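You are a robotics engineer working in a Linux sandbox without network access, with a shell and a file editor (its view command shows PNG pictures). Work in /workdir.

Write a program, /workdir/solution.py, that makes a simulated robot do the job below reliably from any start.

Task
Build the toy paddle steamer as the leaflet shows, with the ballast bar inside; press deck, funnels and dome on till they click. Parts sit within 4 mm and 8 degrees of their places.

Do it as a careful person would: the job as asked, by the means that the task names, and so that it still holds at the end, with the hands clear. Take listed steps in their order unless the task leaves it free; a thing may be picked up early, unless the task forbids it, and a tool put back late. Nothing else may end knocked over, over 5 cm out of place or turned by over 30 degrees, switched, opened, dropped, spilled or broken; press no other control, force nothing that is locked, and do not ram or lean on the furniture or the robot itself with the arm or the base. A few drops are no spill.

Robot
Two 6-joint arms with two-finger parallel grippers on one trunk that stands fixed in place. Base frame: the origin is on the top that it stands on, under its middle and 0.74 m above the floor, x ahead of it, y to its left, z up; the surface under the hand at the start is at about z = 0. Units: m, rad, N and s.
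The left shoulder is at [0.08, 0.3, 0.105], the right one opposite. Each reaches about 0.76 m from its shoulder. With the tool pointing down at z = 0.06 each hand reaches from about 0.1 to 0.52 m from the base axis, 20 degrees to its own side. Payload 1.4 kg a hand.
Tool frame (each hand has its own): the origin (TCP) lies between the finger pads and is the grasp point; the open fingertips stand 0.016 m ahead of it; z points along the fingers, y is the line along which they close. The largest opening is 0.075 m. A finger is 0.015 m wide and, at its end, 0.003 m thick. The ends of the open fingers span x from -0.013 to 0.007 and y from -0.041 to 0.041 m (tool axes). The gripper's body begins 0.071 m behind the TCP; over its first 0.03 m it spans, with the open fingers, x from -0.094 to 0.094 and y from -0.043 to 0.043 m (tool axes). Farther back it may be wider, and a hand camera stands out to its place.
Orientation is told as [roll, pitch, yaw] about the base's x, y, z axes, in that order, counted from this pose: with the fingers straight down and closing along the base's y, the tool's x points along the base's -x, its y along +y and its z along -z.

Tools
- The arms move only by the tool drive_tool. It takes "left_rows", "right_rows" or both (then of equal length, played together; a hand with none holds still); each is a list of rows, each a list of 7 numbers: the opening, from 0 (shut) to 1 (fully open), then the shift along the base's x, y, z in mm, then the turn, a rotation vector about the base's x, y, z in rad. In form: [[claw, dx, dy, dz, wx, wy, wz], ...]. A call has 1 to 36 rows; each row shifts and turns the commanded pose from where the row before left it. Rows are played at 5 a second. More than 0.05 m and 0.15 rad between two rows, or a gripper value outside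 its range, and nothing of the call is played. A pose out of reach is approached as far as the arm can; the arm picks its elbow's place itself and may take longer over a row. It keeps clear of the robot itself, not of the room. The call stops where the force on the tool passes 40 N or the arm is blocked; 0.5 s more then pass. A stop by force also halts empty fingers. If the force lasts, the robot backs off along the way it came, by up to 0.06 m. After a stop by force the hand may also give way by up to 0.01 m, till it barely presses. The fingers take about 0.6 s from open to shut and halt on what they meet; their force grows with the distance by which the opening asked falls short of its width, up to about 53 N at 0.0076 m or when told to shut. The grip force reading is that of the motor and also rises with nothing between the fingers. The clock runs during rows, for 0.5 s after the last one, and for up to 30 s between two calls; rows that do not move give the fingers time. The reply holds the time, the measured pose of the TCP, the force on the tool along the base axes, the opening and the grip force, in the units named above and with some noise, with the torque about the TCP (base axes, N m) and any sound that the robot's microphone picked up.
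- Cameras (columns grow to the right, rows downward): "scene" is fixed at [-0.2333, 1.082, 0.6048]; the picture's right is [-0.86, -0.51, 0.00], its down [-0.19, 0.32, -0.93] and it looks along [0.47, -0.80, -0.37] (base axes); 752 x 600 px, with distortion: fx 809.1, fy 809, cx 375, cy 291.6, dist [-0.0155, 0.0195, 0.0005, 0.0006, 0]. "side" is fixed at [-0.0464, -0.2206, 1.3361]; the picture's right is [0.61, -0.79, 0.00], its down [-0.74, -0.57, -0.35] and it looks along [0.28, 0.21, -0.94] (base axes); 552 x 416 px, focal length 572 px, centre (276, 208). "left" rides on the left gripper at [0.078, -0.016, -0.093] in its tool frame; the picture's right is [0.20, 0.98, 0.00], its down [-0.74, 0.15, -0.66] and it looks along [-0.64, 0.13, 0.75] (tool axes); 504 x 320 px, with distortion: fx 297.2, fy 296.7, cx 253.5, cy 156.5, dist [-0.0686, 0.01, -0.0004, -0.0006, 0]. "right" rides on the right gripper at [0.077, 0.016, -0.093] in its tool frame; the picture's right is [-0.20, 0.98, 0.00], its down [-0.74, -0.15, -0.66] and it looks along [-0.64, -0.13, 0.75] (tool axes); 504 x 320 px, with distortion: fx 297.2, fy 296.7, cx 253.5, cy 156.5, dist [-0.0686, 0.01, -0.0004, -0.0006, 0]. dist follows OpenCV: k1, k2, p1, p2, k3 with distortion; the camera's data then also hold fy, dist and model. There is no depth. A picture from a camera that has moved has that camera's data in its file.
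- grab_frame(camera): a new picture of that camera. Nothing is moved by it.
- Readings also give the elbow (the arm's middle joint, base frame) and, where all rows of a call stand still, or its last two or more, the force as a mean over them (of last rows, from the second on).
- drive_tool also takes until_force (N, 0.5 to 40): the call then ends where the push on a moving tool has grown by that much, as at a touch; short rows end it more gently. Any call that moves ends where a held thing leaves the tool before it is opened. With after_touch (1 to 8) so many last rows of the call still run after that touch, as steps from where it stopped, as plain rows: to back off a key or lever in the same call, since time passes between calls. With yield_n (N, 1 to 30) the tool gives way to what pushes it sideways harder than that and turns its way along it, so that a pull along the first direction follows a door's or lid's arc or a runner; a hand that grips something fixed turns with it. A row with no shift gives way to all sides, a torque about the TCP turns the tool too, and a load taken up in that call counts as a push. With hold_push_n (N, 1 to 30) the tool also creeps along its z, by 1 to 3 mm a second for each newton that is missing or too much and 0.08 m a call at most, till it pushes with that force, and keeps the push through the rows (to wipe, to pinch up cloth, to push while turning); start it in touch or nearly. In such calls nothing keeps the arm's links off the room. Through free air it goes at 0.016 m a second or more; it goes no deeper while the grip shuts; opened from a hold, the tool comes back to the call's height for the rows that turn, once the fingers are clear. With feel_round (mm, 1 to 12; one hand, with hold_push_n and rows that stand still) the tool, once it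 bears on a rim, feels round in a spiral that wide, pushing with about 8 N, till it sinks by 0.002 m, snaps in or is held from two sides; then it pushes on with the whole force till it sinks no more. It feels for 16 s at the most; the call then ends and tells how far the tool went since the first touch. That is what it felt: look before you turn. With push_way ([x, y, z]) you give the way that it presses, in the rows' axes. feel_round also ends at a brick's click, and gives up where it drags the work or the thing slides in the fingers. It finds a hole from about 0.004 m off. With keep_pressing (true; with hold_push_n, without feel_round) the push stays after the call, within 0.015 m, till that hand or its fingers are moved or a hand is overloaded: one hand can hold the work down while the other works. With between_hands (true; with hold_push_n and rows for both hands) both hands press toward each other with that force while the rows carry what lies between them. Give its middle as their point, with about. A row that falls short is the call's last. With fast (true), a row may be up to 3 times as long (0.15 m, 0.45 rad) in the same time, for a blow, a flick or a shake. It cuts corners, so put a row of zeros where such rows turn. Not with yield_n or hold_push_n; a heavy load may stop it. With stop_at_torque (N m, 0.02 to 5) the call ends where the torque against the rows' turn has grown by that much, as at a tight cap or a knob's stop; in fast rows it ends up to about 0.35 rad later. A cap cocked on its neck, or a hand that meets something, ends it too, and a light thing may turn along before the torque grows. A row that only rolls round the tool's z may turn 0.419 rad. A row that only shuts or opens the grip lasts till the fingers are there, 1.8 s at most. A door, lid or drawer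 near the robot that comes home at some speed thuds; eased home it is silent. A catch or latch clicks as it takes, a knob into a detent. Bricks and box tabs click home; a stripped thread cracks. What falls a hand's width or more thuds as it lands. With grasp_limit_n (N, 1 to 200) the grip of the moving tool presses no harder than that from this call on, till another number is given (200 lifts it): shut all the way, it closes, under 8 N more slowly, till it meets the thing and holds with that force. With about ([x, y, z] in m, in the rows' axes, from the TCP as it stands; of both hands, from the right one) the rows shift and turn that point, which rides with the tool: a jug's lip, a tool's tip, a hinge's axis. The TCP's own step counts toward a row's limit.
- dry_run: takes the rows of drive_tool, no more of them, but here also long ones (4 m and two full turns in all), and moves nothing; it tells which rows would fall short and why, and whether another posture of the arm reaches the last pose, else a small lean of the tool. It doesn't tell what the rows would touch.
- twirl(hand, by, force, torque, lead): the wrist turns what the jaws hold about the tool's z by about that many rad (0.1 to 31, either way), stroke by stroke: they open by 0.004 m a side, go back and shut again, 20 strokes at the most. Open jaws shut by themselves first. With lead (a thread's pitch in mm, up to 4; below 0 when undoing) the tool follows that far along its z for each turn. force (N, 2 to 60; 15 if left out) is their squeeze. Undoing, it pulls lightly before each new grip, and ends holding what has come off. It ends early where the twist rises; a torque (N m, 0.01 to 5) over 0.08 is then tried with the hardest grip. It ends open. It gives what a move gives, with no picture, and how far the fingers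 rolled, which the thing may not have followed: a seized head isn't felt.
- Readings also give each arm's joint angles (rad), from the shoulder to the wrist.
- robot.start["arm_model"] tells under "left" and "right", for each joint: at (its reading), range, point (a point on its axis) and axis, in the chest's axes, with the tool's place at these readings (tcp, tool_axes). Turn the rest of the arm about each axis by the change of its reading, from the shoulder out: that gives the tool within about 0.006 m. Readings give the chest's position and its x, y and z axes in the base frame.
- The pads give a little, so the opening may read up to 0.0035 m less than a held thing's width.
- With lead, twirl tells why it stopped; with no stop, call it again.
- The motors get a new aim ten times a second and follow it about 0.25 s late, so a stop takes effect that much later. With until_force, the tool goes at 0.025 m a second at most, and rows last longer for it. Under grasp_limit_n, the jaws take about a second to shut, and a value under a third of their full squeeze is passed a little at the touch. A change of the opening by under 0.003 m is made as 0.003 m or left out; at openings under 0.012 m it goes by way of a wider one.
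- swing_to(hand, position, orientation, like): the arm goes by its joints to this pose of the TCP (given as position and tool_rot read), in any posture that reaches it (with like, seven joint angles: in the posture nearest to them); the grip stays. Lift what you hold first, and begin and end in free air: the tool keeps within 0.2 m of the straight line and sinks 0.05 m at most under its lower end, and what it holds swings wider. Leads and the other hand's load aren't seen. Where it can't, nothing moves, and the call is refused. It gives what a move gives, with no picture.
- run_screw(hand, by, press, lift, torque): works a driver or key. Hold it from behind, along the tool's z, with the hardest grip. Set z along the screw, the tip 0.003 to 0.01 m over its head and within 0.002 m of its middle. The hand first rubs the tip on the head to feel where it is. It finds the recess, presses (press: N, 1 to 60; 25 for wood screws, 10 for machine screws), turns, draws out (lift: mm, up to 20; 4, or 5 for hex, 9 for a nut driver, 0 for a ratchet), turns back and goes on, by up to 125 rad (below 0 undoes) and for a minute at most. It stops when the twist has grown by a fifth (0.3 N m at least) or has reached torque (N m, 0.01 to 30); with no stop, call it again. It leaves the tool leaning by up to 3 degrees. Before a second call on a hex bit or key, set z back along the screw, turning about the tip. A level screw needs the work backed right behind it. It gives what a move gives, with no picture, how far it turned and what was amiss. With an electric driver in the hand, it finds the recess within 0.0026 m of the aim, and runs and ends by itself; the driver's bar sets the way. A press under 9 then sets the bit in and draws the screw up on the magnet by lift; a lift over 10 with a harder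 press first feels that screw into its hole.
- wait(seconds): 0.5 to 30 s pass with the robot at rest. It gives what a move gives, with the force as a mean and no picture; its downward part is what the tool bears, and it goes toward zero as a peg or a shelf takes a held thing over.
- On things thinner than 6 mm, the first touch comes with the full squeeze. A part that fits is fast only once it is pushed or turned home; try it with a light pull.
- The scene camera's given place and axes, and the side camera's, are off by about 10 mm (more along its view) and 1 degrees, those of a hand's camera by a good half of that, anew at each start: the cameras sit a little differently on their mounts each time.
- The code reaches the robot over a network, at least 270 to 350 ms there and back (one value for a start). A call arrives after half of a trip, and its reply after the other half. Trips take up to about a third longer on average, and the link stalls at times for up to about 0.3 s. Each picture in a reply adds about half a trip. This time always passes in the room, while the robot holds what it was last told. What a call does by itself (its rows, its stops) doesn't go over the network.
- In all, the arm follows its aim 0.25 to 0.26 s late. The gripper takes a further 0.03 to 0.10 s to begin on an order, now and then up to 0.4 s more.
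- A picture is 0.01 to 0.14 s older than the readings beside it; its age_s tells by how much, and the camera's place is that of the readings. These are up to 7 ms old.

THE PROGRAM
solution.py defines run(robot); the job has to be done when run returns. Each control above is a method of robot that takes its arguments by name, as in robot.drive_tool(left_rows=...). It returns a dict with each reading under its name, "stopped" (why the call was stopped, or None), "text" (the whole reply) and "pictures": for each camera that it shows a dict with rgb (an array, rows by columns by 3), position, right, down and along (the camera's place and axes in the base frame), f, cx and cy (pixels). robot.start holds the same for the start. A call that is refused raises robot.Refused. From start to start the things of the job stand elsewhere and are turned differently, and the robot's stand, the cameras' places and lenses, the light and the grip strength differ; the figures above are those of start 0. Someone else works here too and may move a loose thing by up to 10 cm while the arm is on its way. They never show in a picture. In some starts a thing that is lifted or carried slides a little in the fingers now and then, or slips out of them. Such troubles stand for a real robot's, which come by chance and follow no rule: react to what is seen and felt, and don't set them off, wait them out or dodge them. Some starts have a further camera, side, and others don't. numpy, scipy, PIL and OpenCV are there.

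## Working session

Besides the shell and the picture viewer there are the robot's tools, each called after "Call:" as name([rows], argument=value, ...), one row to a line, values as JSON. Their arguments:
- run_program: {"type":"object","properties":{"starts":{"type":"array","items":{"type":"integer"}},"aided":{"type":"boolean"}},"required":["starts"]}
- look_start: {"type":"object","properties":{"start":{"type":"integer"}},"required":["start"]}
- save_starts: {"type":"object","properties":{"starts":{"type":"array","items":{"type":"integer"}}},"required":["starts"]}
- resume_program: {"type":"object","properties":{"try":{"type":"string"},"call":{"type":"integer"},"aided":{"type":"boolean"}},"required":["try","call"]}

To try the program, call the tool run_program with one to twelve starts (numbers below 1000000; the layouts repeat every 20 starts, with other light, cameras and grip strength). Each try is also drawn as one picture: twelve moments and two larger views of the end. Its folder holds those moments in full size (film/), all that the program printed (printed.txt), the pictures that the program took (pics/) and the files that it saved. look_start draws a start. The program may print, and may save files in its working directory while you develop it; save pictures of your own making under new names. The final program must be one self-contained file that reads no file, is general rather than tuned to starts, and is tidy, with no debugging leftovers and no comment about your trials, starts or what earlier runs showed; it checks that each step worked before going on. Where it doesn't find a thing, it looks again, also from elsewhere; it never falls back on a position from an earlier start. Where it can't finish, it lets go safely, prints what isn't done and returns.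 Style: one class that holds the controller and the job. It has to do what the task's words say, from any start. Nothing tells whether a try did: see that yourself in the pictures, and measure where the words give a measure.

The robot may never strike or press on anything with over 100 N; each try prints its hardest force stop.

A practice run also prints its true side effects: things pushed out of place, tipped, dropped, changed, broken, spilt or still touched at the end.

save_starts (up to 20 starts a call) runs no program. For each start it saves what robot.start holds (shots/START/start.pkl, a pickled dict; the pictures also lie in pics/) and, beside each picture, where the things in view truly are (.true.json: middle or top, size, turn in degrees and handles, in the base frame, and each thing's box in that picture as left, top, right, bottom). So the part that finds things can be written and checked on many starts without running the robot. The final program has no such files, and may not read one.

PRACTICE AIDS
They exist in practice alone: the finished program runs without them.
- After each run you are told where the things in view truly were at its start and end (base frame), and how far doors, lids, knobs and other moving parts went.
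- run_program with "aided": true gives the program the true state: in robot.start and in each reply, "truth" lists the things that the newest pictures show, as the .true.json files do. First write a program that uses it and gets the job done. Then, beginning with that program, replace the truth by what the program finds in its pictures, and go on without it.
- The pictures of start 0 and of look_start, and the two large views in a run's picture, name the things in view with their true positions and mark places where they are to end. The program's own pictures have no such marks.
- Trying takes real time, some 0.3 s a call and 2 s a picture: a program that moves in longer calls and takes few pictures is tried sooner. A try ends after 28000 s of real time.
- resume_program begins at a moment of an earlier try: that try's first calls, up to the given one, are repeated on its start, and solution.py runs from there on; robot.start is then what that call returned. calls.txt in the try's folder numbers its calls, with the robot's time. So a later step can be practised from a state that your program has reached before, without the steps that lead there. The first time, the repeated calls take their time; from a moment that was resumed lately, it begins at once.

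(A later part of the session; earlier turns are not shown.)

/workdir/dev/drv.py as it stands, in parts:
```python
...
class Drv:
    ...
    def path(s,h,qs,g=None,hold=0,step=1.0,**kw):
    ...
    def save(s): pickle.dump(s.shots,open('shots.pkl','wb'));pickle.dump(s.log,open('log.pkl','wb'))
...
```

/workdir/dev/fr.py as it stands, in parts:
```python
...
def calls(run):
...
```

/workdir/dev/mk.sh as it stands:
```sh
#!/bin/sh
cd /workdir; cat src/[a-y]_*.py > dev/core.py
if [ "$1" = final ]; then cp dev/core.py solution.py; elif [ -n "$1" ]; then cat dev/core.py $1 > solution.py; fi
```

Call:
resume_program(try="036_start267", call=84, aided=true)

```text
start 267: the program ran to its end; ended at 655 s after 225 calls; force stops 0; side effects: none; picture: runs/045_start267/film.png
truly, at the start (base frame, m): ballast bar middle [0.195, 0.387, 0.01], turned 99.0 degrees; paddle wheel middle [0.27, 0.229, 0.036], turned -90.0 degrees; toy cabin middle [0.474, 0.26, 0.023], turned 99.0 degrees; cabin roof middle [0.465, -0.17, 0.03], turned -90.0 degrees; toy wheelhouse middle [0.195, -0.179, 0.023], turned -169.0 degrees; toy lifebuoy middle [0.379, -0.338, 0.011], turned -13.0 degrees; toy barrel middle [0.292, -0.299, 0.022], turned 124.0 degrees; toy mast middle [0.275, -0.16, 0.049], turned -90.0 degrees; toy deck middle [0.201, 0.096, 0.038], turned -46.0 degrees; toy funnel middle [0.464, -0.02, 0.02], turned 169.0 degrees; toy funnel middle [0.334, -0.264, 0.02], turned -63.0 degrees; wheelhouse dome middle [0.503, -0.298, 0.018], turned 5.0 degrees; grey work board middle [0.365, 0.03, 0.02], turned -90.0 degrees; yellow t-shirt middle [0.324, 0.564, 0.032], its own corners (two of the hem, then the upper outer ends) [[0.235, 0.556, 0.002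], [0.309, 0.569, 0.001], [0.368, 0.466, 0.001], [0.265, 0.64, 0.001]], the middle of its top edge [0.411, 0.541, 0.002], 22% lying open; toy hull middle [0.345, 0.031, 0.037], turned -90.0 degrees; paddle steamer leaflet middle [0.624, -0.035, 0.133], turned -90.0 degrees
truly, at the end (base frame, m): ballast bar middle [0.343, 0.038, 0.023], turned 90.0 degrees; paddle wheel middle [0.27, 0.229, 0.036], turned -90.0 degrees; toy cabin middle [0.474, 0.26, 0.023], turned 99.0 degrees; cabin roof middle [0.465, -0.17, 0.03], turned -90.0 degrees; toy wheelhouse middle [0.195, -0.179, 0.023], turned -169.0 degrees; toy lifebuoy middle [0.379, -0.338, 0.011], turned -14.0 degrees; toy barrel middle [0.292, -0.299, 0.022], turned 124.0 degrees; toy mast middle [0.275, -0.16, 0.049], turned -90.0 degrees; toy deck middle [0.201, 0.096, 0.038], turned -46.0 degrees; toy funnel middle [0.461, -0.021, 0.02], turned -164.0 degrees; toy funnel middle [0.333, -0.266, 0.02], turned -131.0 degrees; wheelhouse dome middle [0.503, -0.298, 0.018], turned 5.0 degrees; yellow t-shirt middle [0.324, 0.564, 0.032], its own corners (two of the hem, then the upper outer ends) [[0.235, 0.556, 0.002], [0.309, 0.569, 0.001], [0.368, 0.466, 0.001], [0.265, 0.64, 0.001]], the middle of its top edge [0.411, 0.541, 0.002], 22% lying open
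Mishap: no hand can get at the ballast bar
calls 309 real 611 cpu 49 sim 655.0 MB 211
```

```bash
cd /workdir && grep -v "look \|recognise" runs/045_start267/log.txt | grep -v "set_opening" | cut -c1-190 | awk '{k=$1} k=="dry"&&p=="dry"{n++;next} {if(n)print "   (+"n" dry)";n=0;print;p=k}' | head -30; grep dry runs/045_start267/log.txt | grep -o "short by [0-9.]* m" | sort | uniq -c; grep -n "members" src/*.py dev/*.py | grep -v "^dev/core\|^dev/solution" | cut -c1-160
```

```text
> fall_in_step left #84 t=0
> fall_in_step right #85 t=239
> mount ballast bar #86 t=240
 > locate ballast bar #86 t=240
  examine ballast bar #92x6 True [132.2 367.7   9.2] y99 t90 truth [133. 368.  10.] y99 t90 est-true [-0.8 -0.3 -0.8]
   dry 94 left hand would fall short: row 6 (row 6: the arm would meet the robot's body; short by 0.004 m and 0.0 rad; another posture of the arm reaches the last pose)
   (+35 dry)
   EXC plan ballast bar RuntimeError('no hand can get at the ballast bar')
> recover #164 t=334
 > clear_off #164 t=334
 > locate ballast bar #166 t=340
  examine ballast bar #172x6 True [132.2 368.6   9.1] y98 t90 truth [133. 368.  10.] y99 t90 est-true [-0.8  0.6 -0.9]
 > check_boat #172 t=353
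> mount ballast bar #187 t=391
 > locate ballast bar #187 t=391
  examine ballast bar #194x7 True [132.1 369.4   9.1] y98 t90 truth [133. 368.  10.] y99 t90 est-true [-0.9  1.4 -0.9]
  plan ballast bar #196x2 left open 28 w18 tilt 13 stop (array([354. , 332. ,  18.1]), np.float64(0.0)) [7s]
 plan ballast bar #196x2 left open 28 w18 tilt 13 stop (array([354. , 332. ,  18.1]), np.float64(0.0)) [9s]
 > pick_up ballast bar #196 t=413
  glide left #199 miss [ 0.2  0.9 -0.4  6.9  2.2  3.6] F[-2.5 -2.7 -2.6] w28.4
  glide left #200 miss [ 1.  -0.  -0.5  3.1 -6.1 -0.5] F[ 2.5 -0.6  2.1] w28.4
  line_up left 0.001 #204x3 miss [ 0.1 -0.4  0.3 -8.2 13.4 -7.6]
  glide left #206 miss [-0.3 -0.4 -0.1 -4.4  3.7 -0.3] F[-1.   1.  -5.1] w15.6
 > carry left #206 t=434
 > set_down left #207 t=440
  glide left #209 miss [  0.   -0.9   0.7   2.9 -10.5  -2.5] F[ 0.8 -0.7  0.9] w15.6
  sink left #213x4 False left 28.8 F[-5.1 -0.1  3.6] w15.6
  > let_go left #213 t=449
   glide left #216 miss [-0.3  0.1 -2.2  2.7  9.9  2.6] F[ 0.   0.8 -4.5] w25.6
> mount ballast bar #216 t=456
     24 short by 0.004 m
      4 short by 0.005 m
      4 short by 0.007 m
      4 short by 0.015 m
src/c_kit.py:47:                  members=[name], grasps=None, tried_grasps=[], clicked=False, presses=0, tries=0)
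src/e_filter.py:143:        left_out = [self.board.name, *getattr(without, "members", [])]
src/f_find.py:252:        boat.members = [thing.name for thing, _ in placed]
```

```bash
cd /workdir && sh dev/mk.sh final && cp solution.py dev/solution_046.py && rm -rf dev/src_046 && cp -r src dev/src_046 && tail -4 solution.py
```

```text
def run(robot):
    SteamerBuilder(robot).build()
```

Call:
run_program(starts=[280,281,282,283,284,285,286,287,288,289])

```text
start 280: the program ran to its end; ended at 1595 s after 802 calls; force stops 0; side effects: none; picture: runs/046_start280/film.png
truly, at the start (base frame, m): ballast bar middle [0.252, 0.201, 0.017], turned -133.0 degrees; paddle wheel middle [0.27, 0.279, 0.036], turned -90.0 degrees; toy cabin middle [0.376, 0.301, 0.023], turned -105.0 degrees; cabin roof middle [0.465, -0.12, 0.03], turned -90.0 degrees; toy wheelhouse middle [0.195, -0.141, 0.024], turned 127.0 degrees; toy lifebuoy middle [0.218, -0.215, 0.014], turned -42.0 degrees; toy barrel middle [0.424, -0.235, 0.022], turned 51.0 degrees; toy mast middle [0.275, -0.11, 0.049], turned -90.0 degrees; toy deck middle [0.465, 0.315, 0.04], turned -90.0 degrees; toy funnel middle [0.456, 0.179, 0.02], turned 143.0 degrees; toy funnel middle [0.433, 0.114, 0.02], turned 11.0 degrees; wheelhouse dome middle [0.513, -0.241, 0.018], turned 46.0 degrees; grey work board middle [0.365, 0.08, 0.02], turned -90.0 degrees; toy hull middle [0.345, 0.081, 0.037], turned -90.0 degrees; paddle steamer leaflet middle [0.615, 0.093, 0.133], turned -90.0 degrees; yellow t-shirt middle [0.324, 0.614, 0.032], its own corners (two of the hem, then the upper outer ends) [[0.235, 0.606, 0.002], [0.309, 0.619, 0.001], [0.368, 0.516, 0.001], [0.265, 0.69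, 0.001]], the middle of its top edge [0.411, 0.591, 0.002], 22% lying open
truly, at the end (base frame, m): ballast bar middle [0.343, 0.089, 0.023], turned -90.0 degrees; paddle wheel middle [0.343, 0.213, 0.043], turned 91.0 degrees; toy cabin middle [0.344, 0.085, 0.063], turned -90.0 degrees; cabin roof middle [0.344, 0.085, 0.088], turned -90.0 degrees; toy wheelhouse middle [0.344, 0.049, 0.105], turned 89.0 degrees; toy lifebuoy middle [0.344, 0.158, 0.054], turned -25.0 degrees; toy barrel middle [0.344, 0.015, 0.062], turned -9.0 degrees; toy mast middle [0.344, -0.028, 0.087], turned 61.0 degrees; toy deck middle [0.344, 0.09, 0.068], turned -90.0 degrees; toy funnel middle [0.344, 0.084, 0.108], turned -179.0 degrees; toy funnel middle [0.344, 0.124, 0.108], turned 57.0 degrees; wheelhouse dome middle [0.344, 0.049, 0.125], turned 165.0 degrees; yellow t-shirt middle [0.324, 0.614, 0.032], its own corners (two of the hem, then the upper outer ends) [[0.235, 0.606, 0.002], [0.309, 0.619, 0.001], [0.368, 0.516, 0.001], [0.265, 0.69, 0.001]], the middle of its top edge [0.411, 0.591, 0.002], 22% lying open; toy hull middle [0.344, 0.084, 0.037], turned -90.0 degrees; grey work board middle [0.365, 0.08, 0.02], turned -90.0 degrees
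Mishap: the left arm stopped: stopped in row 15 (left hand): the held thing left the tool; the commanded pose is now the measured one
The steamer is built.

start 281: the program ran to its end; ended at 1444 s after 749 calls; force stops 0; side effects: none; picture: runs/046_start281/film.png
truly, at the start (base frame, m): ballast bar middle [0.411, 0.377, 0.017], turned 155.0 degrees; paddle wheel middle [0.22, 0.329, 0.036], turned -90.0 degrees; toy cabin middle [0.189, 0.443, 0.023], turned 118.0 degrees; cabin roof middle [0.415, -0.07, 0.03], turned -90.0 degrees; toy wheelhouse middle [0.284, -0.193, 0.028], turned 83.0 degrees; toy lifebuoy middle [0.152, -0.229, 0.01], turned 20.0 degrees; toy barrel middle [0.342, -0.203, 0.022], turned 156.0 degrees; toy mast middle [0.225, -0.06, 0.049], turned -90.0 degrees; toy deck middle [0.454, 0.451, 0.04], turned 175.0 degrees; toy funnel middle [0.397, 0.026, 0.02], turned 37.0 degrees; toy funnel middle [0.437, 0.145, 0.02], turned -95.0 degrees; wheelhouse dome middle [0.461, -0.237, 0.016], turned 97.0 degrees; grey work board middle [0.315, 0.13, 0.02], turned -90.0 degrees; toy hull middle [0.295, 0.131, 0.037], turned -90.0 degrees; paddle steamer leaflet middle [0.573, 0.107, 0.133], turned -90.0 degrees; yellow t-shirt middle [0.274, 0.664, 0.032], its own corners (two of the hem, then the upper outer ends) [[0.185, 0.656, 0.002], [0.259, 0.669, 0.001], [0.318, 0.566, 0.001], [0.215, 0.74, 0.001]], the middle of its top edge [0.361, 0.641, 0.002], 22% lying open
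truly, at the end (base frame, m): ballast bar middle [0.293, 0.139, 0.023], turned 89.0 degrees; paddle wheel middle [0.293, 0.263, 0.043], turned -90.0 degrees; toy cabin middle [0.294, 0.133, 0.063], turned -90.0 degrees; cabin roof middle [0.293, 0.133, 0.088], turned -90.0 degrees; toy wheelhouse middle [0.293, 0.097, 0.105], turned 89.0 degrees; toy lifebuoy middle [0.294, 0.208, 0.054], turned 3.0 degrees; toy barrel middle [0.293, 0.064, 0.062], turned -9.0 degrees; toy mast middle [0.293, 0.02, 0.087], turned 61.0 degrees; toy deck middle [0.293, 0.138, 0.068], turned -90.0 degrees; toy funnel middle [0.294, 0.172, 0.108], turned -104.0 degrees; toy funnel middle [0.293, 0.132, 0.108], turned -105.0 degrees; wheelhouse dome middle [0.293, 0.097, 0.125], turned -100.0 degrees; yellow t-shirt middle [0.274, 0.664, 0.032], its own corners (two of the hem, then the upper outer ends) [[0.185, 0.656, 0.002], [0.259, 0.669, 0.001], [0.318, 0.566, 0.001], [0.215, 0.74, 0.001]], the middle of its top edge [0.361, 0.641, 0.002], 22% lying open; grey work board middle [0.315, 0.13, 0.02], turned -90.0 degrees; toy hull middle [0.293, 0.133, 0.037], turned -90.0 degrees
The steamer is built.

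start 282: the program ran to its end; ended at 1382 s after 727 calls; force stops 0; side effects: none; picture: runs/046_start282/film.png
truly, at the start (base frame, m): ballast bar middle [0.179, 0.142, 0.017], turned -93.0 degrees; paddle wheel middle [0.22, 0.229, 0.036], turned -90.0 degrees; toy cabin middle [0.295, 0.363, 0.023], turned 83.0 degrees; cabin roof middle [0.415, -0.17, 0.03], turned -90.0 degrees; toy wheelhouse middle [0.181, -0.259, 0.028], turned -105.0 degrees; toy lifebuoy middle [0.339, -0.333, 0.013], turned -91.0 degrees; toy barrel middle [0.45, -0.307, 0.022], turned -155.0 degrees; toy mast middle [0.225, -0.16, 0.049], turned -90.0 degrees; toy deck middle [0.395, 0.239, 0.04], turned 96.0 degrees; toy funnel middle [0.409, -0.031, 0.02], turned 7.0 degrees; toy funnel middle [0.282, -0.144, 0.02], turned -175.0 degrees; wheelhouse dome middle [0.256, -0.277, 0.018], turned 149.0 degrees; grey work board middle [0.315, 0.03, 0.02], turned -90.0 degrees; paddle steamer leaflet middle [0.565, 0.03, 0.133], turned -90.0 degrees; yellow t-shirt middle [0.274, 0.564, 0.032], its own corners (two of the hem, then the upper outer ends) [[0.185, 0.556, 0.002], [0.259, 0.569, 0.001], [0.318, 0.466, 0.001], [0.215, 0.64, 0.001]], the middle of its top edge [0.361, 0.541, 0.002], 22% lying open; toy hull middle [0.295, 0.031, 0.037], turned -90.0 degrees
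truly, at the end (base frame, m): ballast bar middle [0.295, 0.04, 0.023], turned -91.0 degrees; paddle wheel middle [0.295, 0.165, 0.043], turned -90.0 degrees; toy cabin middle [0.295, 0.036, 0.063], turned -90.0 degrees; cabin roof middle [0.295, 0.036, 0.088], turned -90.0 degrees; toy wheelhouse middle [0.296, 0.0, 0.105], turned -89.0 degrees; toy lifebuoy middle [0.295, 0.109, 0.054], turned 88.0 degrees; toy barrel middle [0.295, -0.033, 0.062], turned -80.0 degrees; toy mast middle [0.294, -0.077, 0.087], turned 59.0 degrees; toy deck middle [0.295, 0.041, 0.068], turned -90.0 degrees; toy funnel middle [0.295, 0.075, 0.108], turned -151.0 degrees; toy funnel middle [0.295, 0.035, 0.108], turned 176.0 degrees; wheelhouse dome middle [0.296, 0.0, 0.125], turned -105.0 degrees; yellow t-shirt middle [0.274, 0.564, 0.032], its own corners (two of the hem, then the upper outer ends) [[0.185, 0.556, 0.002], [0.259, 0.569, 0.001], [0.318, 0.466, 0.001], [0.215, 0.64, 0.001]], the middle of its top edge [0.361, 0.541, 0.002], 22% lying open
The steamer is built.

start 283: the program ran to its end; ended at 1534 s after 811 calls; force stops 0; side effects: none; picture: runs/046_start283/film.png
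truly, at the start (base frame, m): ballast bar middle [0.312, 0.344, 0.016], turned 25.0 degrees; paddle wheel middle [0.22, 0.179, 0.036], turned -90.0 degrees; toy cabin middle [0.315, 0.25, 0.023], turned -90.0 degrees; cabin roof middle [0.415, -0.22, 0.03], turned -90.0 degrees; toy wheelhouse middle [0.166, -0.291, 0.028], turned 31.0 degrees; toy lifebuoy middle [0.249, -0.385, 0.012], turned 143.0 degrees; toy barrel middle [0.162, -0.409, 0.01], turned 173.0 degrees; toy mast middle [0.225, -0.21, 0.049], turned -90.0 degrees; toy deck middle [0.415, 0.215, 0.04], turned -90.0 degrees; toy funnel middle [0.359, 0.009, 0.02], turned 88.0 degrees; toy funnel middle [0.403, 0.022, 0.02], turned -28.0 degrees; wheelhouse dome middle [0.471, -0.33, 0.016], turned 110.0 degrees; yellow t-shirt middle [0.274, 0.514, 0.032], its own corners (two of the hem, then the upper outer ends) [[0.185, 0.506, 0.002], [0.259, 0.519, 0.001], [0.318, 0.416, 0.001], [0.215, 0.59, 0.001]], the middle of its top edge [0.361, 0.491, 0.002], 22% lying open; toy hull middle [0.295, -0.019, 0.037], turned -90.0 degrees; grey work board middle [0.315, -0.02, 0.02], turned -90.0 degrees; paddle steamer leaflet middle [0.565, -0.02, 0.133], turned -90.0 degrees
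truly, at the end (base frame, m): ballast bar middle [0.292, -0.011, 0.023], turned -90.0 degrees; paddle wheel middle [0.29, 0.114, 0.043], turned -89.0 degrees; toy cabin middle [0.292, -0.015, 0.063], turned -89.0 degrees; cabin roof middle [0.293, -0.015, 0.088], turned -89.0 degrees; toy wheelhouse middle [0.294, -0.051, 0.105], turned 0.0 degrees; toy lifebuoy middle [0.292, 0.058, 0.054], turned -56.0 degrees; toy barrel middle [0.293, -0.085, 0.062], turned -117.0 degrees; toy mast middle [0.294, -0.129, 0.087], turned 151.0 degrees; toy deck middle [0.293, -0.011, 0.068], turned -90.0 degrees; toy funnel middle [0.292, 0.023, 0.108], turned -43.0 degrees; toy funnel middle [0.293, -0.017, 0.108], turned 106.0 degrees; wheelhouse dome middle [0.294, -0.051, 0.125], turned -143.0 degrees; yellow t-shirt middle [0.274, 0.514, 0.032], its own corners (two of the hem, then the upper outer ends) [[0.185, 0.506, 0.002], [0.259, 0.519, 0.001], [0.318, 0.416, 0.001], [0.215, 0.59, 0.001]], the middle of its top edge [0.361, 0.491, 0.002], 22% lying open
The steamer is built.

start 284: the program ran to its end; ended at 1609 s after 808 calls; force stops 0; side effects: none; picture: runs/046_start284/film.png
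truly, at the start (base frame, m): ballast bar middle [0.206, 0.197, 0.017], turned -105.0 degrees; paddle wheel middle [0.22, 0.279, 0.036], turned -90.0 degrees; toy cabin middle [0.275, 0.382, 0.023], turned 85.0 degrees; cabin roof middle [0.415, -0.12, 0.03], turned -90.0 degrees; toy wheelhouse middle [0.197, -0.247, 0.028], turned 178.0 degrees; toy lifebuoy middle [0.258, -0.295, 0.01], turned -159.0 degrees; toy barrel middle [0.151, -0.232, 0.013], turned 31.0 degrees; toy mast middle [0.225, -0.11, 0.049], turned -90.0 degrees; toy deck middle [0.415, 0.315, 0.04], turned -90.0 degrees; toy funnel middle [0.371, -0.208, 0.02], turned -144.0 degrees; toy funnel middle [0.387, -0.03, 0.02], turned -161.0 degrees; wheelhouse dome middle [0.474, -0.262, 0.015], turned 51.0 degrees; paddle steamer leaflet middle [0.569, 0.191, 0.133], turned -91.0 degrees; grey work board middle [0.315, 0.08, 0.02], turned -90.0 degrees; toy hull middle [0.295, 0.081, 0.037], turned -90.0 degrees; yellow t-shirt middle [0.274, 0.614, 0.032], its own corners (two of the hem, then the upper outer ends) [[0.185, 0.606, 0.002], [0.259, 0.619, 0.001], [0.318, 0.516, 0.001], [0.215, 0.69, 0.001]], the middle of its top edge [0.361, 0.591, 0.002], 22% lying open
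truly, at the end (base frame, m): ballast bar middle [0.292, 0.091, 0.023], turned -90.0 degrees; paddle wheel middle [0.294, 0.215, 0.043], turned -90.0 degrees; toy cabin middle [0.292, 0.087, 0.063], turned -90.0 degrees; cabin roof middle [0.293, 0.087, 0.088], turned -89.0 degrees; toy wheelhouse middle [0.293, 0.051, 0.105], turned -179.0 degrees; toy lifebuoy middle [0.291, 0.16, 0.054], turned -68.0 degrees; toy barrel middle [0.293, 0.017, 0.062], turned 92.0 degrees; toy mast middle [0.292, -0.027, 0.087], turned -75.0 degrees; toy deck middle [0.292, 0.091, 0.068], turned -90.0 degrees; toy funnel middle [0.292, 0.085, 0.108], turned -113.0 degrees; toy funnel middle [0.292, 0.125, 0.108], turned 100.0 degrees; wheelhouse dome middle [0.293, 0.051, 0.125], turned 93.0 degrees; yellow t-shirt middle [0.274, 0.614, 0.032], its own corners (two of the hem, then the upper outer ends) [[0.185, 0.606, 0.002], [0.259, 0.619, 0.001], [0.318, 0.516, 0.001], [0.215, 0.69, 0.001]], the middle of its top edge [0.361, 0.591, 0.002], 22% lying open; paddle steamer leaflet middle [0.569, 0.191, 0.133], turned -91.0 degrees; grey work board middle [0.315, 0.08, 0.02], turned -90.0 degrees; toy hull middle [0.292, 0.086, 0.037], turned -90.0 degrees
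Mishap: the rear funnel has shifted in the fingers
Mishap: the rear funnel cannot be put down the way it is held
Mishap: something is in the way of the right hand
The steamer is built.

start 285: the program ran to its end; ended at 1339 s after 704 calls; force stops 0; side effects: none; picture: runs/046_start285/film.png
truly, at the start (base frame, m): ballast bar middle [0.282, 0.226, 0.017], turned -25.0 degrees; paddle wheel middle [0.27, 0.129, 0.036], turned -90.0 degrees; toy cabin middle [0.225, -0.006, 0.023], turned -73.0 degrees; cabin roof middle [0.465, -0.27, 0.03], turned -90.0 degrees; toy wheelhouse middle [0.414, -0.409, 0.028], turned -169.0 degrees; toy lifebuoy middle [0.256, -0.405, 0.014], turned 149.0 degrees; toy barrel middle [0.293, -0.347, 0.022], turned 74.0 degrees; toy mast middle [0.275, -0.26, 0.049], turned -90.0 degrees; toy deck middle [0.427, 0.205, 0.04], turned -14.0 degrees; toy funnel middle [0.447, -0.185, 0.02], turned -99.0 degrees; toy funnel middle [0.392, -0.271, 0.02], turned -178.0 degrees; wheelhouse dome middle [0.349, -0.403, 0.018], turned -122.0 degrees; yellow t-shirt middle [0.324, 0.464, 0.032], its own corners (two of the hem, then the upper outer ends) [[0.235, 0.456, 0.002], [0.309, 0.469, 0.001], [0.368, 0.366, 0.001], [0.265, 0.54, 0.001]], the middle of its top edge [0.411, 0.441, 0.002], 22% lying open; toy hull middle [0.345, -0.069, 0.037], turned -90.0 degrees; grey work board middle [0.365, -0.07, 0.02], turned -90.0 degrees; paddle steamer leaflet middle [0.615, -0.07, 0.133], turned -90.0 degrees
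truly, at the end (base frame, m): ballast bar middle [0.343, -0.06, 0.023], turned -90.0 degrees; paddle wheel middle [0.342, 0.064, 0.043], turned -90.0 degrees; toy cabin middle [0.343, -0.066, 0.063], turned -90.0 degrees; cabin roof middle [0.343, -0.066, 0.088], turned -91.0 degrees; toy wheelhouse middle [0.343, -0.102, 0.105], turned -91.0 degrees; toy lifebuoy middle [0.343, 0.009, 0.054], turned 75.0 degrees; toy barrel middle [0.343, -0.135, 0.062], turned -75.0 degrees; toy mast middle [0.344, -0.179, 0.087], turned 77.0 degrees; toy deck middle [0.343, -0.061, 0.068], turned -90.0 degrees; toy funnel middle [0.343, -0.027, 0.108], turned -166.0 degrees; toy funnel middle [0.343, -0.067, 0.108], turned -73.0 degrees; wheelhouse dome middle [0.343, -0.102, 0.125], turned -106.0 degrees; yellow t-shirt middle [0.324, 0.464, 0.032], its own corners (two of the hem, then the upper outer ends) [[0.235, 0.456, 0.002], [0.309, 0.469, 0.001], [0.368, 0.366, 0.001], [0.265, 0.54, 0.001]], the middle of its top edge [0.411, 0.441, 0.002], 22% lying open; toy hull middle [0.343, -0.066, 0.037], turned -90.0 degrees
The steamer is built.

start 286: the program ran to its end; ended at 1503 s after 733 calls; force stops 0; side effects: none; picture: runs/046_start286/film.png
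truly, at the start (base frame, m): ballast bar middle [0.423, 0.18, 0.017], turned 98.0 degrees; paddle wheel middle [0.22, 0.179, 0.036], turned -90.0 degrees; toy cabin middle [0.148, 0.295, 0.02], turned 99.0 degrees; cabin roof middle [0.415, -0.22, 0.03], turned -90.0 degrees; toy wheelhouse middle [0.434, -0.403, 0.023], turned -104.0 degrees; toy lifebuoy middle [0.179, -0.354, 0.014], turned -147.0 degrees; toy barrel middle [0.176, 0.066, 0.022], turned -75.0 degrees; toy mast middle [0.225, -0.21, 0.049], turned -90.0 degrees; toy deck middle [0.332, 0.279, 0.04], turned 112.0 degrees; toy funnel middle [0.369, 0.073, 0.02], turned 53.0 degrees; toy funnel middle [0.364, -0.104, 0.02], turned -97.0 degrees; wheelhouse dome middle [0.322, -0.376, 0.018], turned 167.0 degrees; yellow t-shirt middle [0.274, 0.514, 0.032], its own corners (two of the hem, then the upper outer ends) [[0.185, 0.506, 0.002], [0.259, 0.519, 0.001], [0.318, 0.416, 0.001], [0.215, 0.59, 0.001]], the middle of its top edge [0.361, 0.491, 0.002], 22% lying open; toy hull middle [0.295, -0.019, 0.037], turned -90.0 degrees; grey work board middle [0.315, -0.02, 0.02], turned -90.0 degrees; paddle steamer leaflet middle [0.565, -0.02, 0.133], turned -90.0 degrees
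truly, at the end (base frame, m): ballast bar middle [0.293, -0.01, 0.023], turned -91.0 degrees; paddle wheel middle [0.291, 0.114, 0.043], turned -89.0 degrees; toy cabin middle [0.292, -0.015, 0.063], turned -90.0 degrees; cabin roof middle [0.292, -0.016, 0.088], turned -89.0 degrees; toy wheelhouse middle [0.293, -0.052, 0.105], turned 91.0 degrees; toy lifebuoy middle [0.292, 0.058, 0.054], turned -27.0 degrees; toy barrel middle [0.292, -0.085, 0.062], turned -46.0 degrees; toy mast middle [0.293, -0.129, 0.087], turned -75.0 degrees; toy deck middle [0.292, -0.011, 0.068], turned -90.0 degrees; toy funnel middle [0.292, -0.017, 0.108], turned -43.0 degrees; toy funnel middle [0.292, 0.023, 0.108], turned 135.0 degrees; wheelhouse dome middle [0.293, -0.052, 0.125], turned -57.0 degrees; yellow t-shirt middle [0.274, 0.514, 0.032], its own corners (two of the hem, then the upper outer ends) [[0.185, 0.506, 0.002], [0.259, 0.519, 0.001], [0.318, 0.416, 0.001], [0.215, 0.59, 0.001]], the middle of its top edge [0.361, 0.491, 0.002], 22% lying open
The steamer is built.

start 287: the program ran to its end; ended at 1431 s after 771 calls; force stops 0; side effects: none; picture: runs/046_start287/film.png
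truly, at the start (base frame, m): ballast bar middle [0.195, 0.387, 0.01], turned 99.0 degrees; paddle wheel middle [0.27, 0.229, 0.036], turned -90.0 degrees; toy cabin middle [0.474, 0.26, 0.023], turned 99.0 degrees; cabin roof middle [0.465, -0.17, 0.03], turned -90.0 degrees; toy wheelhouse middle [0.195, -0.179, 0.023], turned -169.0 degrees; toy lifebuoy middle [0.379, -0.338, 0.011], turned -13.0 degrees; toy barrel middle [0.292, -0.299, 0.022], turned 124.0 degrees; toy mast middle [0.275, -0.16, 0.049], turned -90.0 degrees; toy deck middle [0.201, 0.096, 0.038], turned -46.0 degrees; toy funnel middle [0.464, -0.02, 0.02], turned 169.0 degrees; toy funnel middle [0.334, -0.264, 0.02], turned -63.0 degrees; wheelhouse dome middle [0.503, -0.298, 0.018], turned 5.0 degrees; grey work board middle [0.365, 0.03, 0.02], turned -90.0 degrees; yellow t-shirt middle [0.324, 0.564, 0.032], its own corners (two of the hem, then the upper outer ends) [[0.235, 0.556, 0.002], [0.309, 0.569, 0.001], [0.368, 0.466, 0.001], [0.265, 0.64, 0.001]], the middle of its top edge [0.411, 0.541, 0.002], 22% lying open; toy hull middle [0.345, 0.031, 0.037], turned -90.0 degrees; paddle steamer leaflet middle [0.624, -0.035, 0.133], turned -90.0 degrees
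truly, at the end (base frame, m): ballast bar middle [0.343, 0.039, 0.023], turned 90.0 degrees; paddle wheel middle [0.343, 0.164, 0.043], turned -90.0 degrees; toy cabin middle [0.344, 0.034, 0.063], turned -91.0 degrees; cabin roof middle [0.344, 0.034, 0.088], turned -90.0 degrees; toy wheelhouse middle [0.344, -0.002, 0.105], turned -180.0 degrees; toy lifebuoy middle [0.343, 0.108, 0.054], turned 123.0 degrees; toy barrel middle [0.344, -0.035, 0.062], turned -102.0 degrees; toy mast middle [0.344, -0.079, 0.087], turned 74.0 degrees; toy deck middle [0.344, 0.039, 0.068], turned -90.0 degrees; toy funnel middle [0.344, 0.073, 0.108], turned -151.0 degrees; toy funnel middle [0.344, 0.033, 0.108], turned 148.0 degrees; wheelhouse dome middle [0.344, -0.002, 0.125], turned 35.0 degrees; yellow t-shirt middle [0.324, 0.564, 0.032], its own corners (two of the hem, then the upper outer ends) [[0.235, 0.556, 0.002], [0.309, 0.569, 0.001], [0.368, 0.466, 0.001], [0.265, 0.64, 0.001]], the middle of its top edge [0.411, 0.541, 0.002], 22% lying open
The steamer is built.

start 288: the program ran to its end; ended at 1525 s after 784 calls; force stops 0; side effects: none; picture: runs/046_start288/film.png
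truly, at the start (base frame, m): ballast bar middle [0.216, 0.323, 0.017], turned -69.0 degrees; paddle wheel middle [0.22, 0.179, 0.036], turned -90.0 degrees; toy cabin middle [0.324, 0.224, 0.023], turned 107.0 degrees; cabin roof middle [0.415, -0.22, 0.03], turned -90.0 degrees; toy wheelhouse middle [0.349, -0.361, 0.028], turned 158.0 degrees; toy lifebuoy middle [0.212, -0.375, 0.014], turned 59.0 degrees; toy barrel middle [0.258, -0.262, 0.022], turned -54.0 degrees; toy mast middle [0.225, -0.21, 0.049], turned -90.0 degrees; toy deck middle [0.434, 0.312, 0.04], turned -98.0 degrees; toy funnel middle [0.425, -0.034, 0.02], turned -172.0 degrees; toy funnel middle [0.416, -0.116, 0.02], turned -23.0 degrees; wheelhouse dome middle [0.426, -0.386, 0.016], turned -156.0 degrees; yellow t-shirt middle [0.274, 0.514, 0.032], its own corners (two of the hem, then the upper outer ends) [[0.185, 0.506, 0.002], [0.259, 0.519, 0.001], [0.318, 0.416, 0.001], [0.215, 0.59, 0.001]], the middle of its top edge [0.361, 0.491, 0.002], 22% lying open; toy hull middle [0.295, -0.019, 0.037], turned -90.0 degrees; brown work board middle [0.502, -0.14, -0.087], turned -90.0 degrees; paddle steamer leaflet middle [0.57, -0.039, 0.133], turned -90.0 degrees
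truly, at the end (base frame, m): ballast bar middle [0.294, -0.012, 0.023], turned -90.0 degrees; paddle wheel middle [0.294, 0.113, 0.043], turned -90.0 degrees; toy cabin middle [0.294, -0.016, 0.063], turned -89.0 degrees; cabin roof middle [0.294, -0.016, 0.088], turned -89.0 degrees; toy wheelhouse middle [0.295, -0.052, 0.105], turned -180.0 degrees; toy lifebuoy middle [0.294, 0.058, 0.054], turned -46.0 degrees; toy barrel middle [0.294, -0.086, 0.062], turned 52.0 degrees; toy mast middle [0.295, -0.13, 0.087], turned 150.0 degrees; toy deck middle [0.294, -0.011, 0.068], turned -90.0 degrees; toy funnel middle [0.294, 0.023, 0.108], turned 90.0 degrees; toy funnel middle [0.294, -0.017, 0.108], turned 64.0 degrees; wheelhouse dome middle [0.295, -0.052, 0.125], turned -4.0 degrees; yellow t-shirt middle [0.274, 0.514, 0.032], its own corners (two of the hem, then the upper outer ends) [[0.185, 0.506, 0.002], [0.259, 0.519, 0.001], [0.318, 0.416, 0.001], [0.215, 0.59, 0.001]], the middle of its top edge [0.361, 0.491, 0.002], 22% lying open
The steamer is built.

start 289: the program ran to its end; ended at 1349 s after 708 calls; force stops 0; side effects: none; picture: runs/046_start289/film.png
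truly, at the start (base frame, m): ballast bar middle [0.232, 0.13, 0.017], turned 19.0 degrees; paddle wheel middle [0.27, 0.229, 0.036], turned -90.0 degrees; toy cabin middle [0.311, 0.341, 0.023], turned 51.0 degrees; cabin roof middle [0.465, -0.17, 0.03], turned -90.0 degrees; toy wheelhouse middle [0.533, -0.33, 0.024], turned 38.0 degrees; toy lifebuoy middle [0.207, -0.339, 0.01], turned 18.0 degrees; toy barrel middle [0.232, -0.226, 0.022], turned -141.0 degrees; toy mast middle [0.275, -0.16, 0.049], turned -90.0 degrees; toy deck middle [0.438, 0.258, 0.04], turned 81.0 degrees; toy funnel middle [0.555, -0.227, 0.011], turned 103.0 degrees; toy funnel middle [0.454, -0.018, 0.02], turned -133.0 degrees; wheelhouse dome middle [0.285, -0.281, 0.018], turned -32.0 degrees; grey work board middle [0.365, 0.03, 0.02], turned -90.0 degrees; yellow t-shirt middle [0.324, 0.564, 0.032], its own corners (two of the hem, then the upper outer ends) [[0.235, 0.556, 0.002], [0.309, 0.569, 0.001], [0.368, 0.466, 0.001], [0.265, 0.64, 0.001]], the middle of its top edge [0.411, 0.541, 0.002], 22% lying open; toy hull middle [0.345, 0.031, 0.037], turned -90.0 degrees; paddle steamer leaflet middle [0.615, 0.03, 0.133], turned -90.0 degrees
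truly, at the end (base frame, m): ballast bar middle [0.345, 0.037, 0.023], turned 89.0 degrees; paddle wheel middle [0.346, 0.162, 0.043], turned -90.0 degrees; toy cabin middle [0.346, 0.032, 0.063], turned -90.0 degrees; cabin roof middle [0.346, 0.033, 0.088], turned -90.0 degrees; toy wheelhouse middle [0.345, -0.003, 0.105], turned 90.0 degrees; toy lifebuoy middle [0.346, 0.107, 0.054], turned 140.0 degrees; toy barrel middle [0.345, -0.037, 0.062], turned 160.0 degrees; toy mast middle [0.344, -0.08, 0.087], turned 75.0 degrees; toy deck middle [0.345, 0.038, 0.068], turned -90.0 degrees; toy funnel middle [0.345, 0.032, 0.108], turned -79.0 degrees; toy funnel middle [0.345, 0.072, 0.108], turned 169.0 degrees; wheelhouse dome middle [0.345, -0.003, 0.125], turned 12.0 degrees; yellow t-shirt middle [0.324, 0.564, 0.032], its own corners (two of the hem, then the upper outer ends) [[0.235, 0.556, 0.002], [0.309, 0.569, 0.001], [0.368, 0.466, 0.001], [0.265, 0.64, 0.001]], the middle of its top edge [0.411, 0.541, 0.002], 22% lying open
The steamer is built.
```

View /workdir/runs/046_start280/film.png

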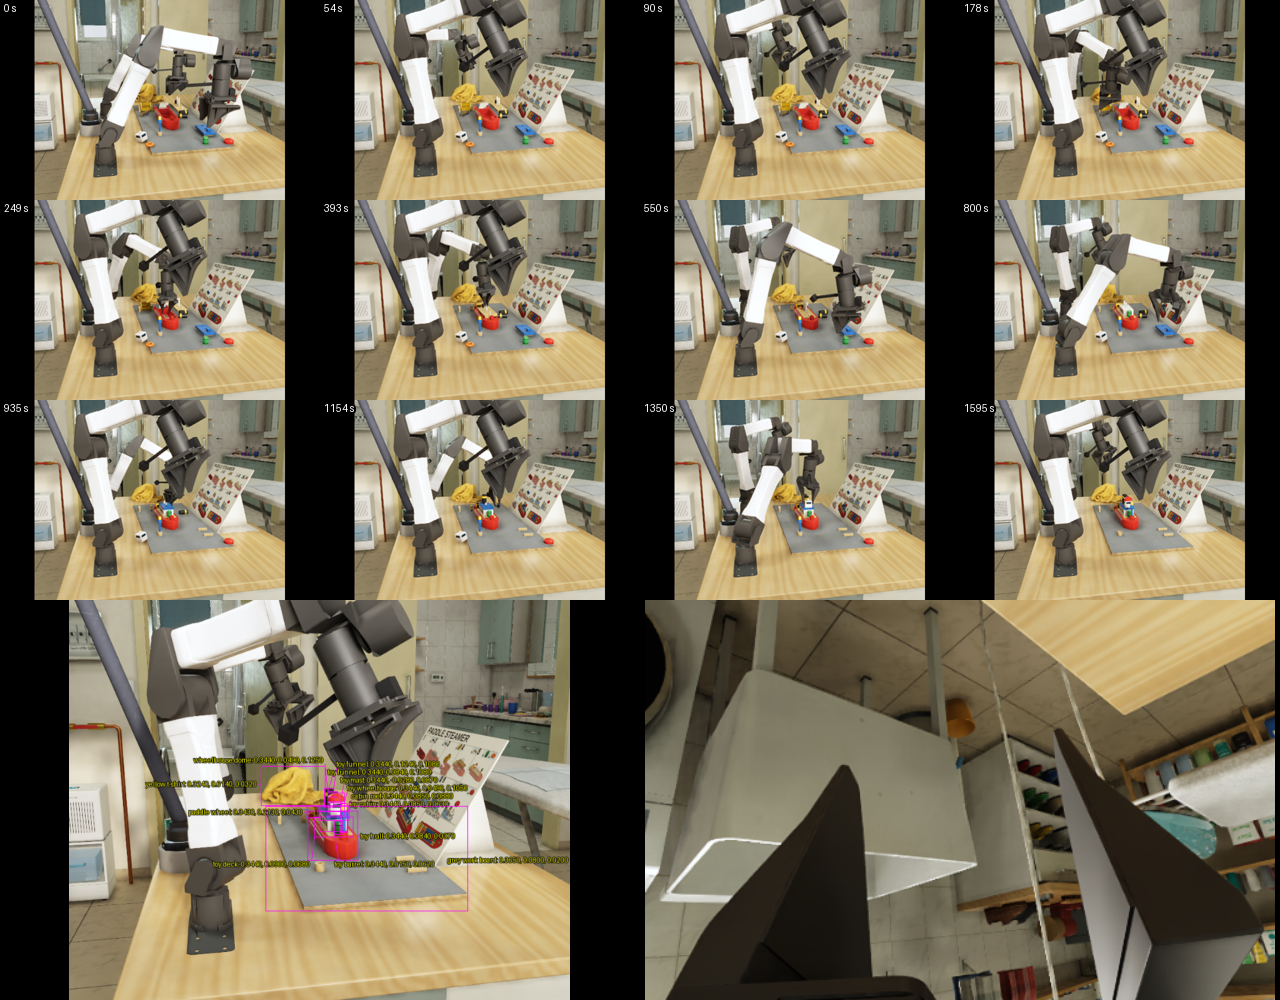

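```bash
cd /workdir && grep -n "left the tool\|thud\|leant\|blocked" runs/046_start28?/calls.txt | cut -c1-260; head -3 runs/046_start280/calls.txt | cut -c1-200; cat dev/sheet.py
```

```text
1 3.6 s drive_tool
2 5.9 s drive_tool
3 9.6 s drive_tool
import sys
from PIL import Image, ImageDraw
run,out,*names=sys.argv[1:]
W=Image.new('RGB',(504*3,320*((len(names)+2)//3)))
for i,n in enumerate(names):
    f=n.replace('L','_left').replace('R','_right')
    im=Image.open(f'runs/{run}/pics/{f}.png').convert('RGB').resize((504,320))
    ImageDraw.Draw(im).text((5,5),n,fill=(255,255,0))
    W.paste(im,(i%3*504,i//3*320))
W.save(f'v/{out}.png')
```

```bash
cd /workdir && for s in 280 284; do echo $s; grep swing runs/046_start$s/calls.txt | tr '\n' ';'; echo; done; ls runs/046_start280/pics | grep png | tr '\n' ' ' | sed 's/_left.png/L/g; s/_right.png/R/g' | cut -c1-1200
```

```text
280
311 657.6 s swing_to;313 660.2 s swing_to;
284
676 1349.8 s swing_to;
000L 000R 000_scene.png 000_side.png 005L 008L 011L 015R 018R 021R 026L 029L 034L 038R 042R 046R 051L 053L 056L 058L 061L 065R 067R 070R 072R 074R 080L 084L 088L 092L 100L 103L 119L 123L 128L 131L 135L 139L 142L 151L 155L 158L 162L 163L 167L 170L 175L 179L 182L 185L 189L 193L 196L 204L 206L 222L 228L 231L 236R 239R 244R 248R 254R 259R 262R 267R 270R 274R 280R 284R 288R 291R 294R 299R 302R 310R 314R 317R 322R 325R 329R 332R 337L 340L 344L 347L 361L 364L 367L 371L 375R 379L 382L 385L 390L 393L 399L 402L 406L 409L 414L 418L 422L 426R 429R 433R 437R 446R 455R 459R 463R 468R 472R 475R 479L 483L 488L 491L 503L 514L 517L 521L 524L 532L 535L 539L 545L 547L 554L 556L 560L 564L 571L 575L 578L 581L 585L 588L 601L 611L 614L 618L 621L 631L 634L 638L 642L 644L 648L 653L 655L 659L 662L 666L 671L 673L 679L 684L 688L 694L 698L 701L 705L 710R 713R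 720R 727R 729R 732R 736R 741R 744R 747R 750R 754R 757R 765R 770R 774R 777R 787R 790R 793R 796R 801L 804L 814L 821L 825L 828L 830L 833L 837L 841L 844L 847L 851R 855L 860R 
```

```bash
cd /workdir && sed -n 296,316p runs/046_start280/calls.txt | tr '\n' ';'; echo; python - <<'EOF'
import glob,re,os
for s,call in ((280,311),(284,676)):
    L=[l.split() for l in open(f'/workdir/runs/046_start{s}/calls.txt')]
    g=[int(l[0]) for l in L if l[3]=='grab_frame']
    P=sorted(os.path.basename(p)[:-4] for p in glob.glob(f'/workdir/runs/046_start{s}/pics/*.png') if '/000_' not in p)
    k=sum(x<call for x in g)
    print(s,len(g),len(P),list(zip(g,P))[k-22:k+4])
EOF
```

```text
296 621.9 s grab_frame;297 624.8 s drive_tool;298 625.2 s dry_run;299 631.9 s drive_tool;300 632.3 s grab_frame;301 634.3 s drive_tool;302 637.9 s drive_tool;303 638.2 s grab_frame;304 640.5 s drive_tool;305 642.2 s drive_tool;306 643.9 s drive_tool;307 645.9 s drive_tool;308 650.2 s drive_tool;309 651.5 s drive_tool;310 656.5 s drive_tool;311 657.6 s swing_to;312 659.2 s drive_tool;313 660.2 s swing_to;314 660.7 s dry_run;315 663.0 s drive_tool;316 663.5 s grab_frame;
280 195 195 [(222, '262_right'), (227, '267_right'), (230, '270_right'), (234, '274_right'), (239, '280_right'), (243, '284_right'), (247, '288_right'), (250, '291_right'), (253, '294_right'), (257, '299_right'), (260, '302_right'), (268, '310_right'), (271, '314_right'), (274, '317_right'), (279, '322_right'), (282, '325_right'), (286, '329_right'), (289, '332_right'), (293, '337_left'), (296, '340_left'), (300, '344_left'), (303, '347_left'), (316, '361_left'), (319, '364_left'), (322, '367_left'), (325, '371_left')]
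284 199 199 [(580, '635_right'), (582, '637_right'), (586, '642_right'), (592, '648_right'), (596, '652_right'), (599, '655_right'), (602, '658_right'), (606, '662_right'), (609, '665_right'), (615, '671_right'), (622, '679_right'), (624, '681_right'), (633, '690_right'), (636, '693_right'), (640, '697_right'), (644, '701_right'), (648, '705_right'), (651, '708_right'), (654, '711_right'), (657, '715_right'), (661, '719_right'), (664, '722_right'), (679, '737_right'), (682, '740_right'), (686, '744_left'), (690, '748_right')]
```

```bash
cd /workdir && python dev/sheet.py 046_start280 s280 344L 347L 361L && python dev/sheet.py 046_start284 s284 719R 722R 737R && python - <<'EOF'
from PIL import Image
a,b=Image.open('/workdir/v/s280.png'),Image.open('/workdir/v/s284.png')
W=Image.new('RGB',(1512,640));W.paste(a,(0,0));W.paste(b,(0,320));W.save('/workdir/v/s280_284.png')
EOF
```

```text
(no output)
```

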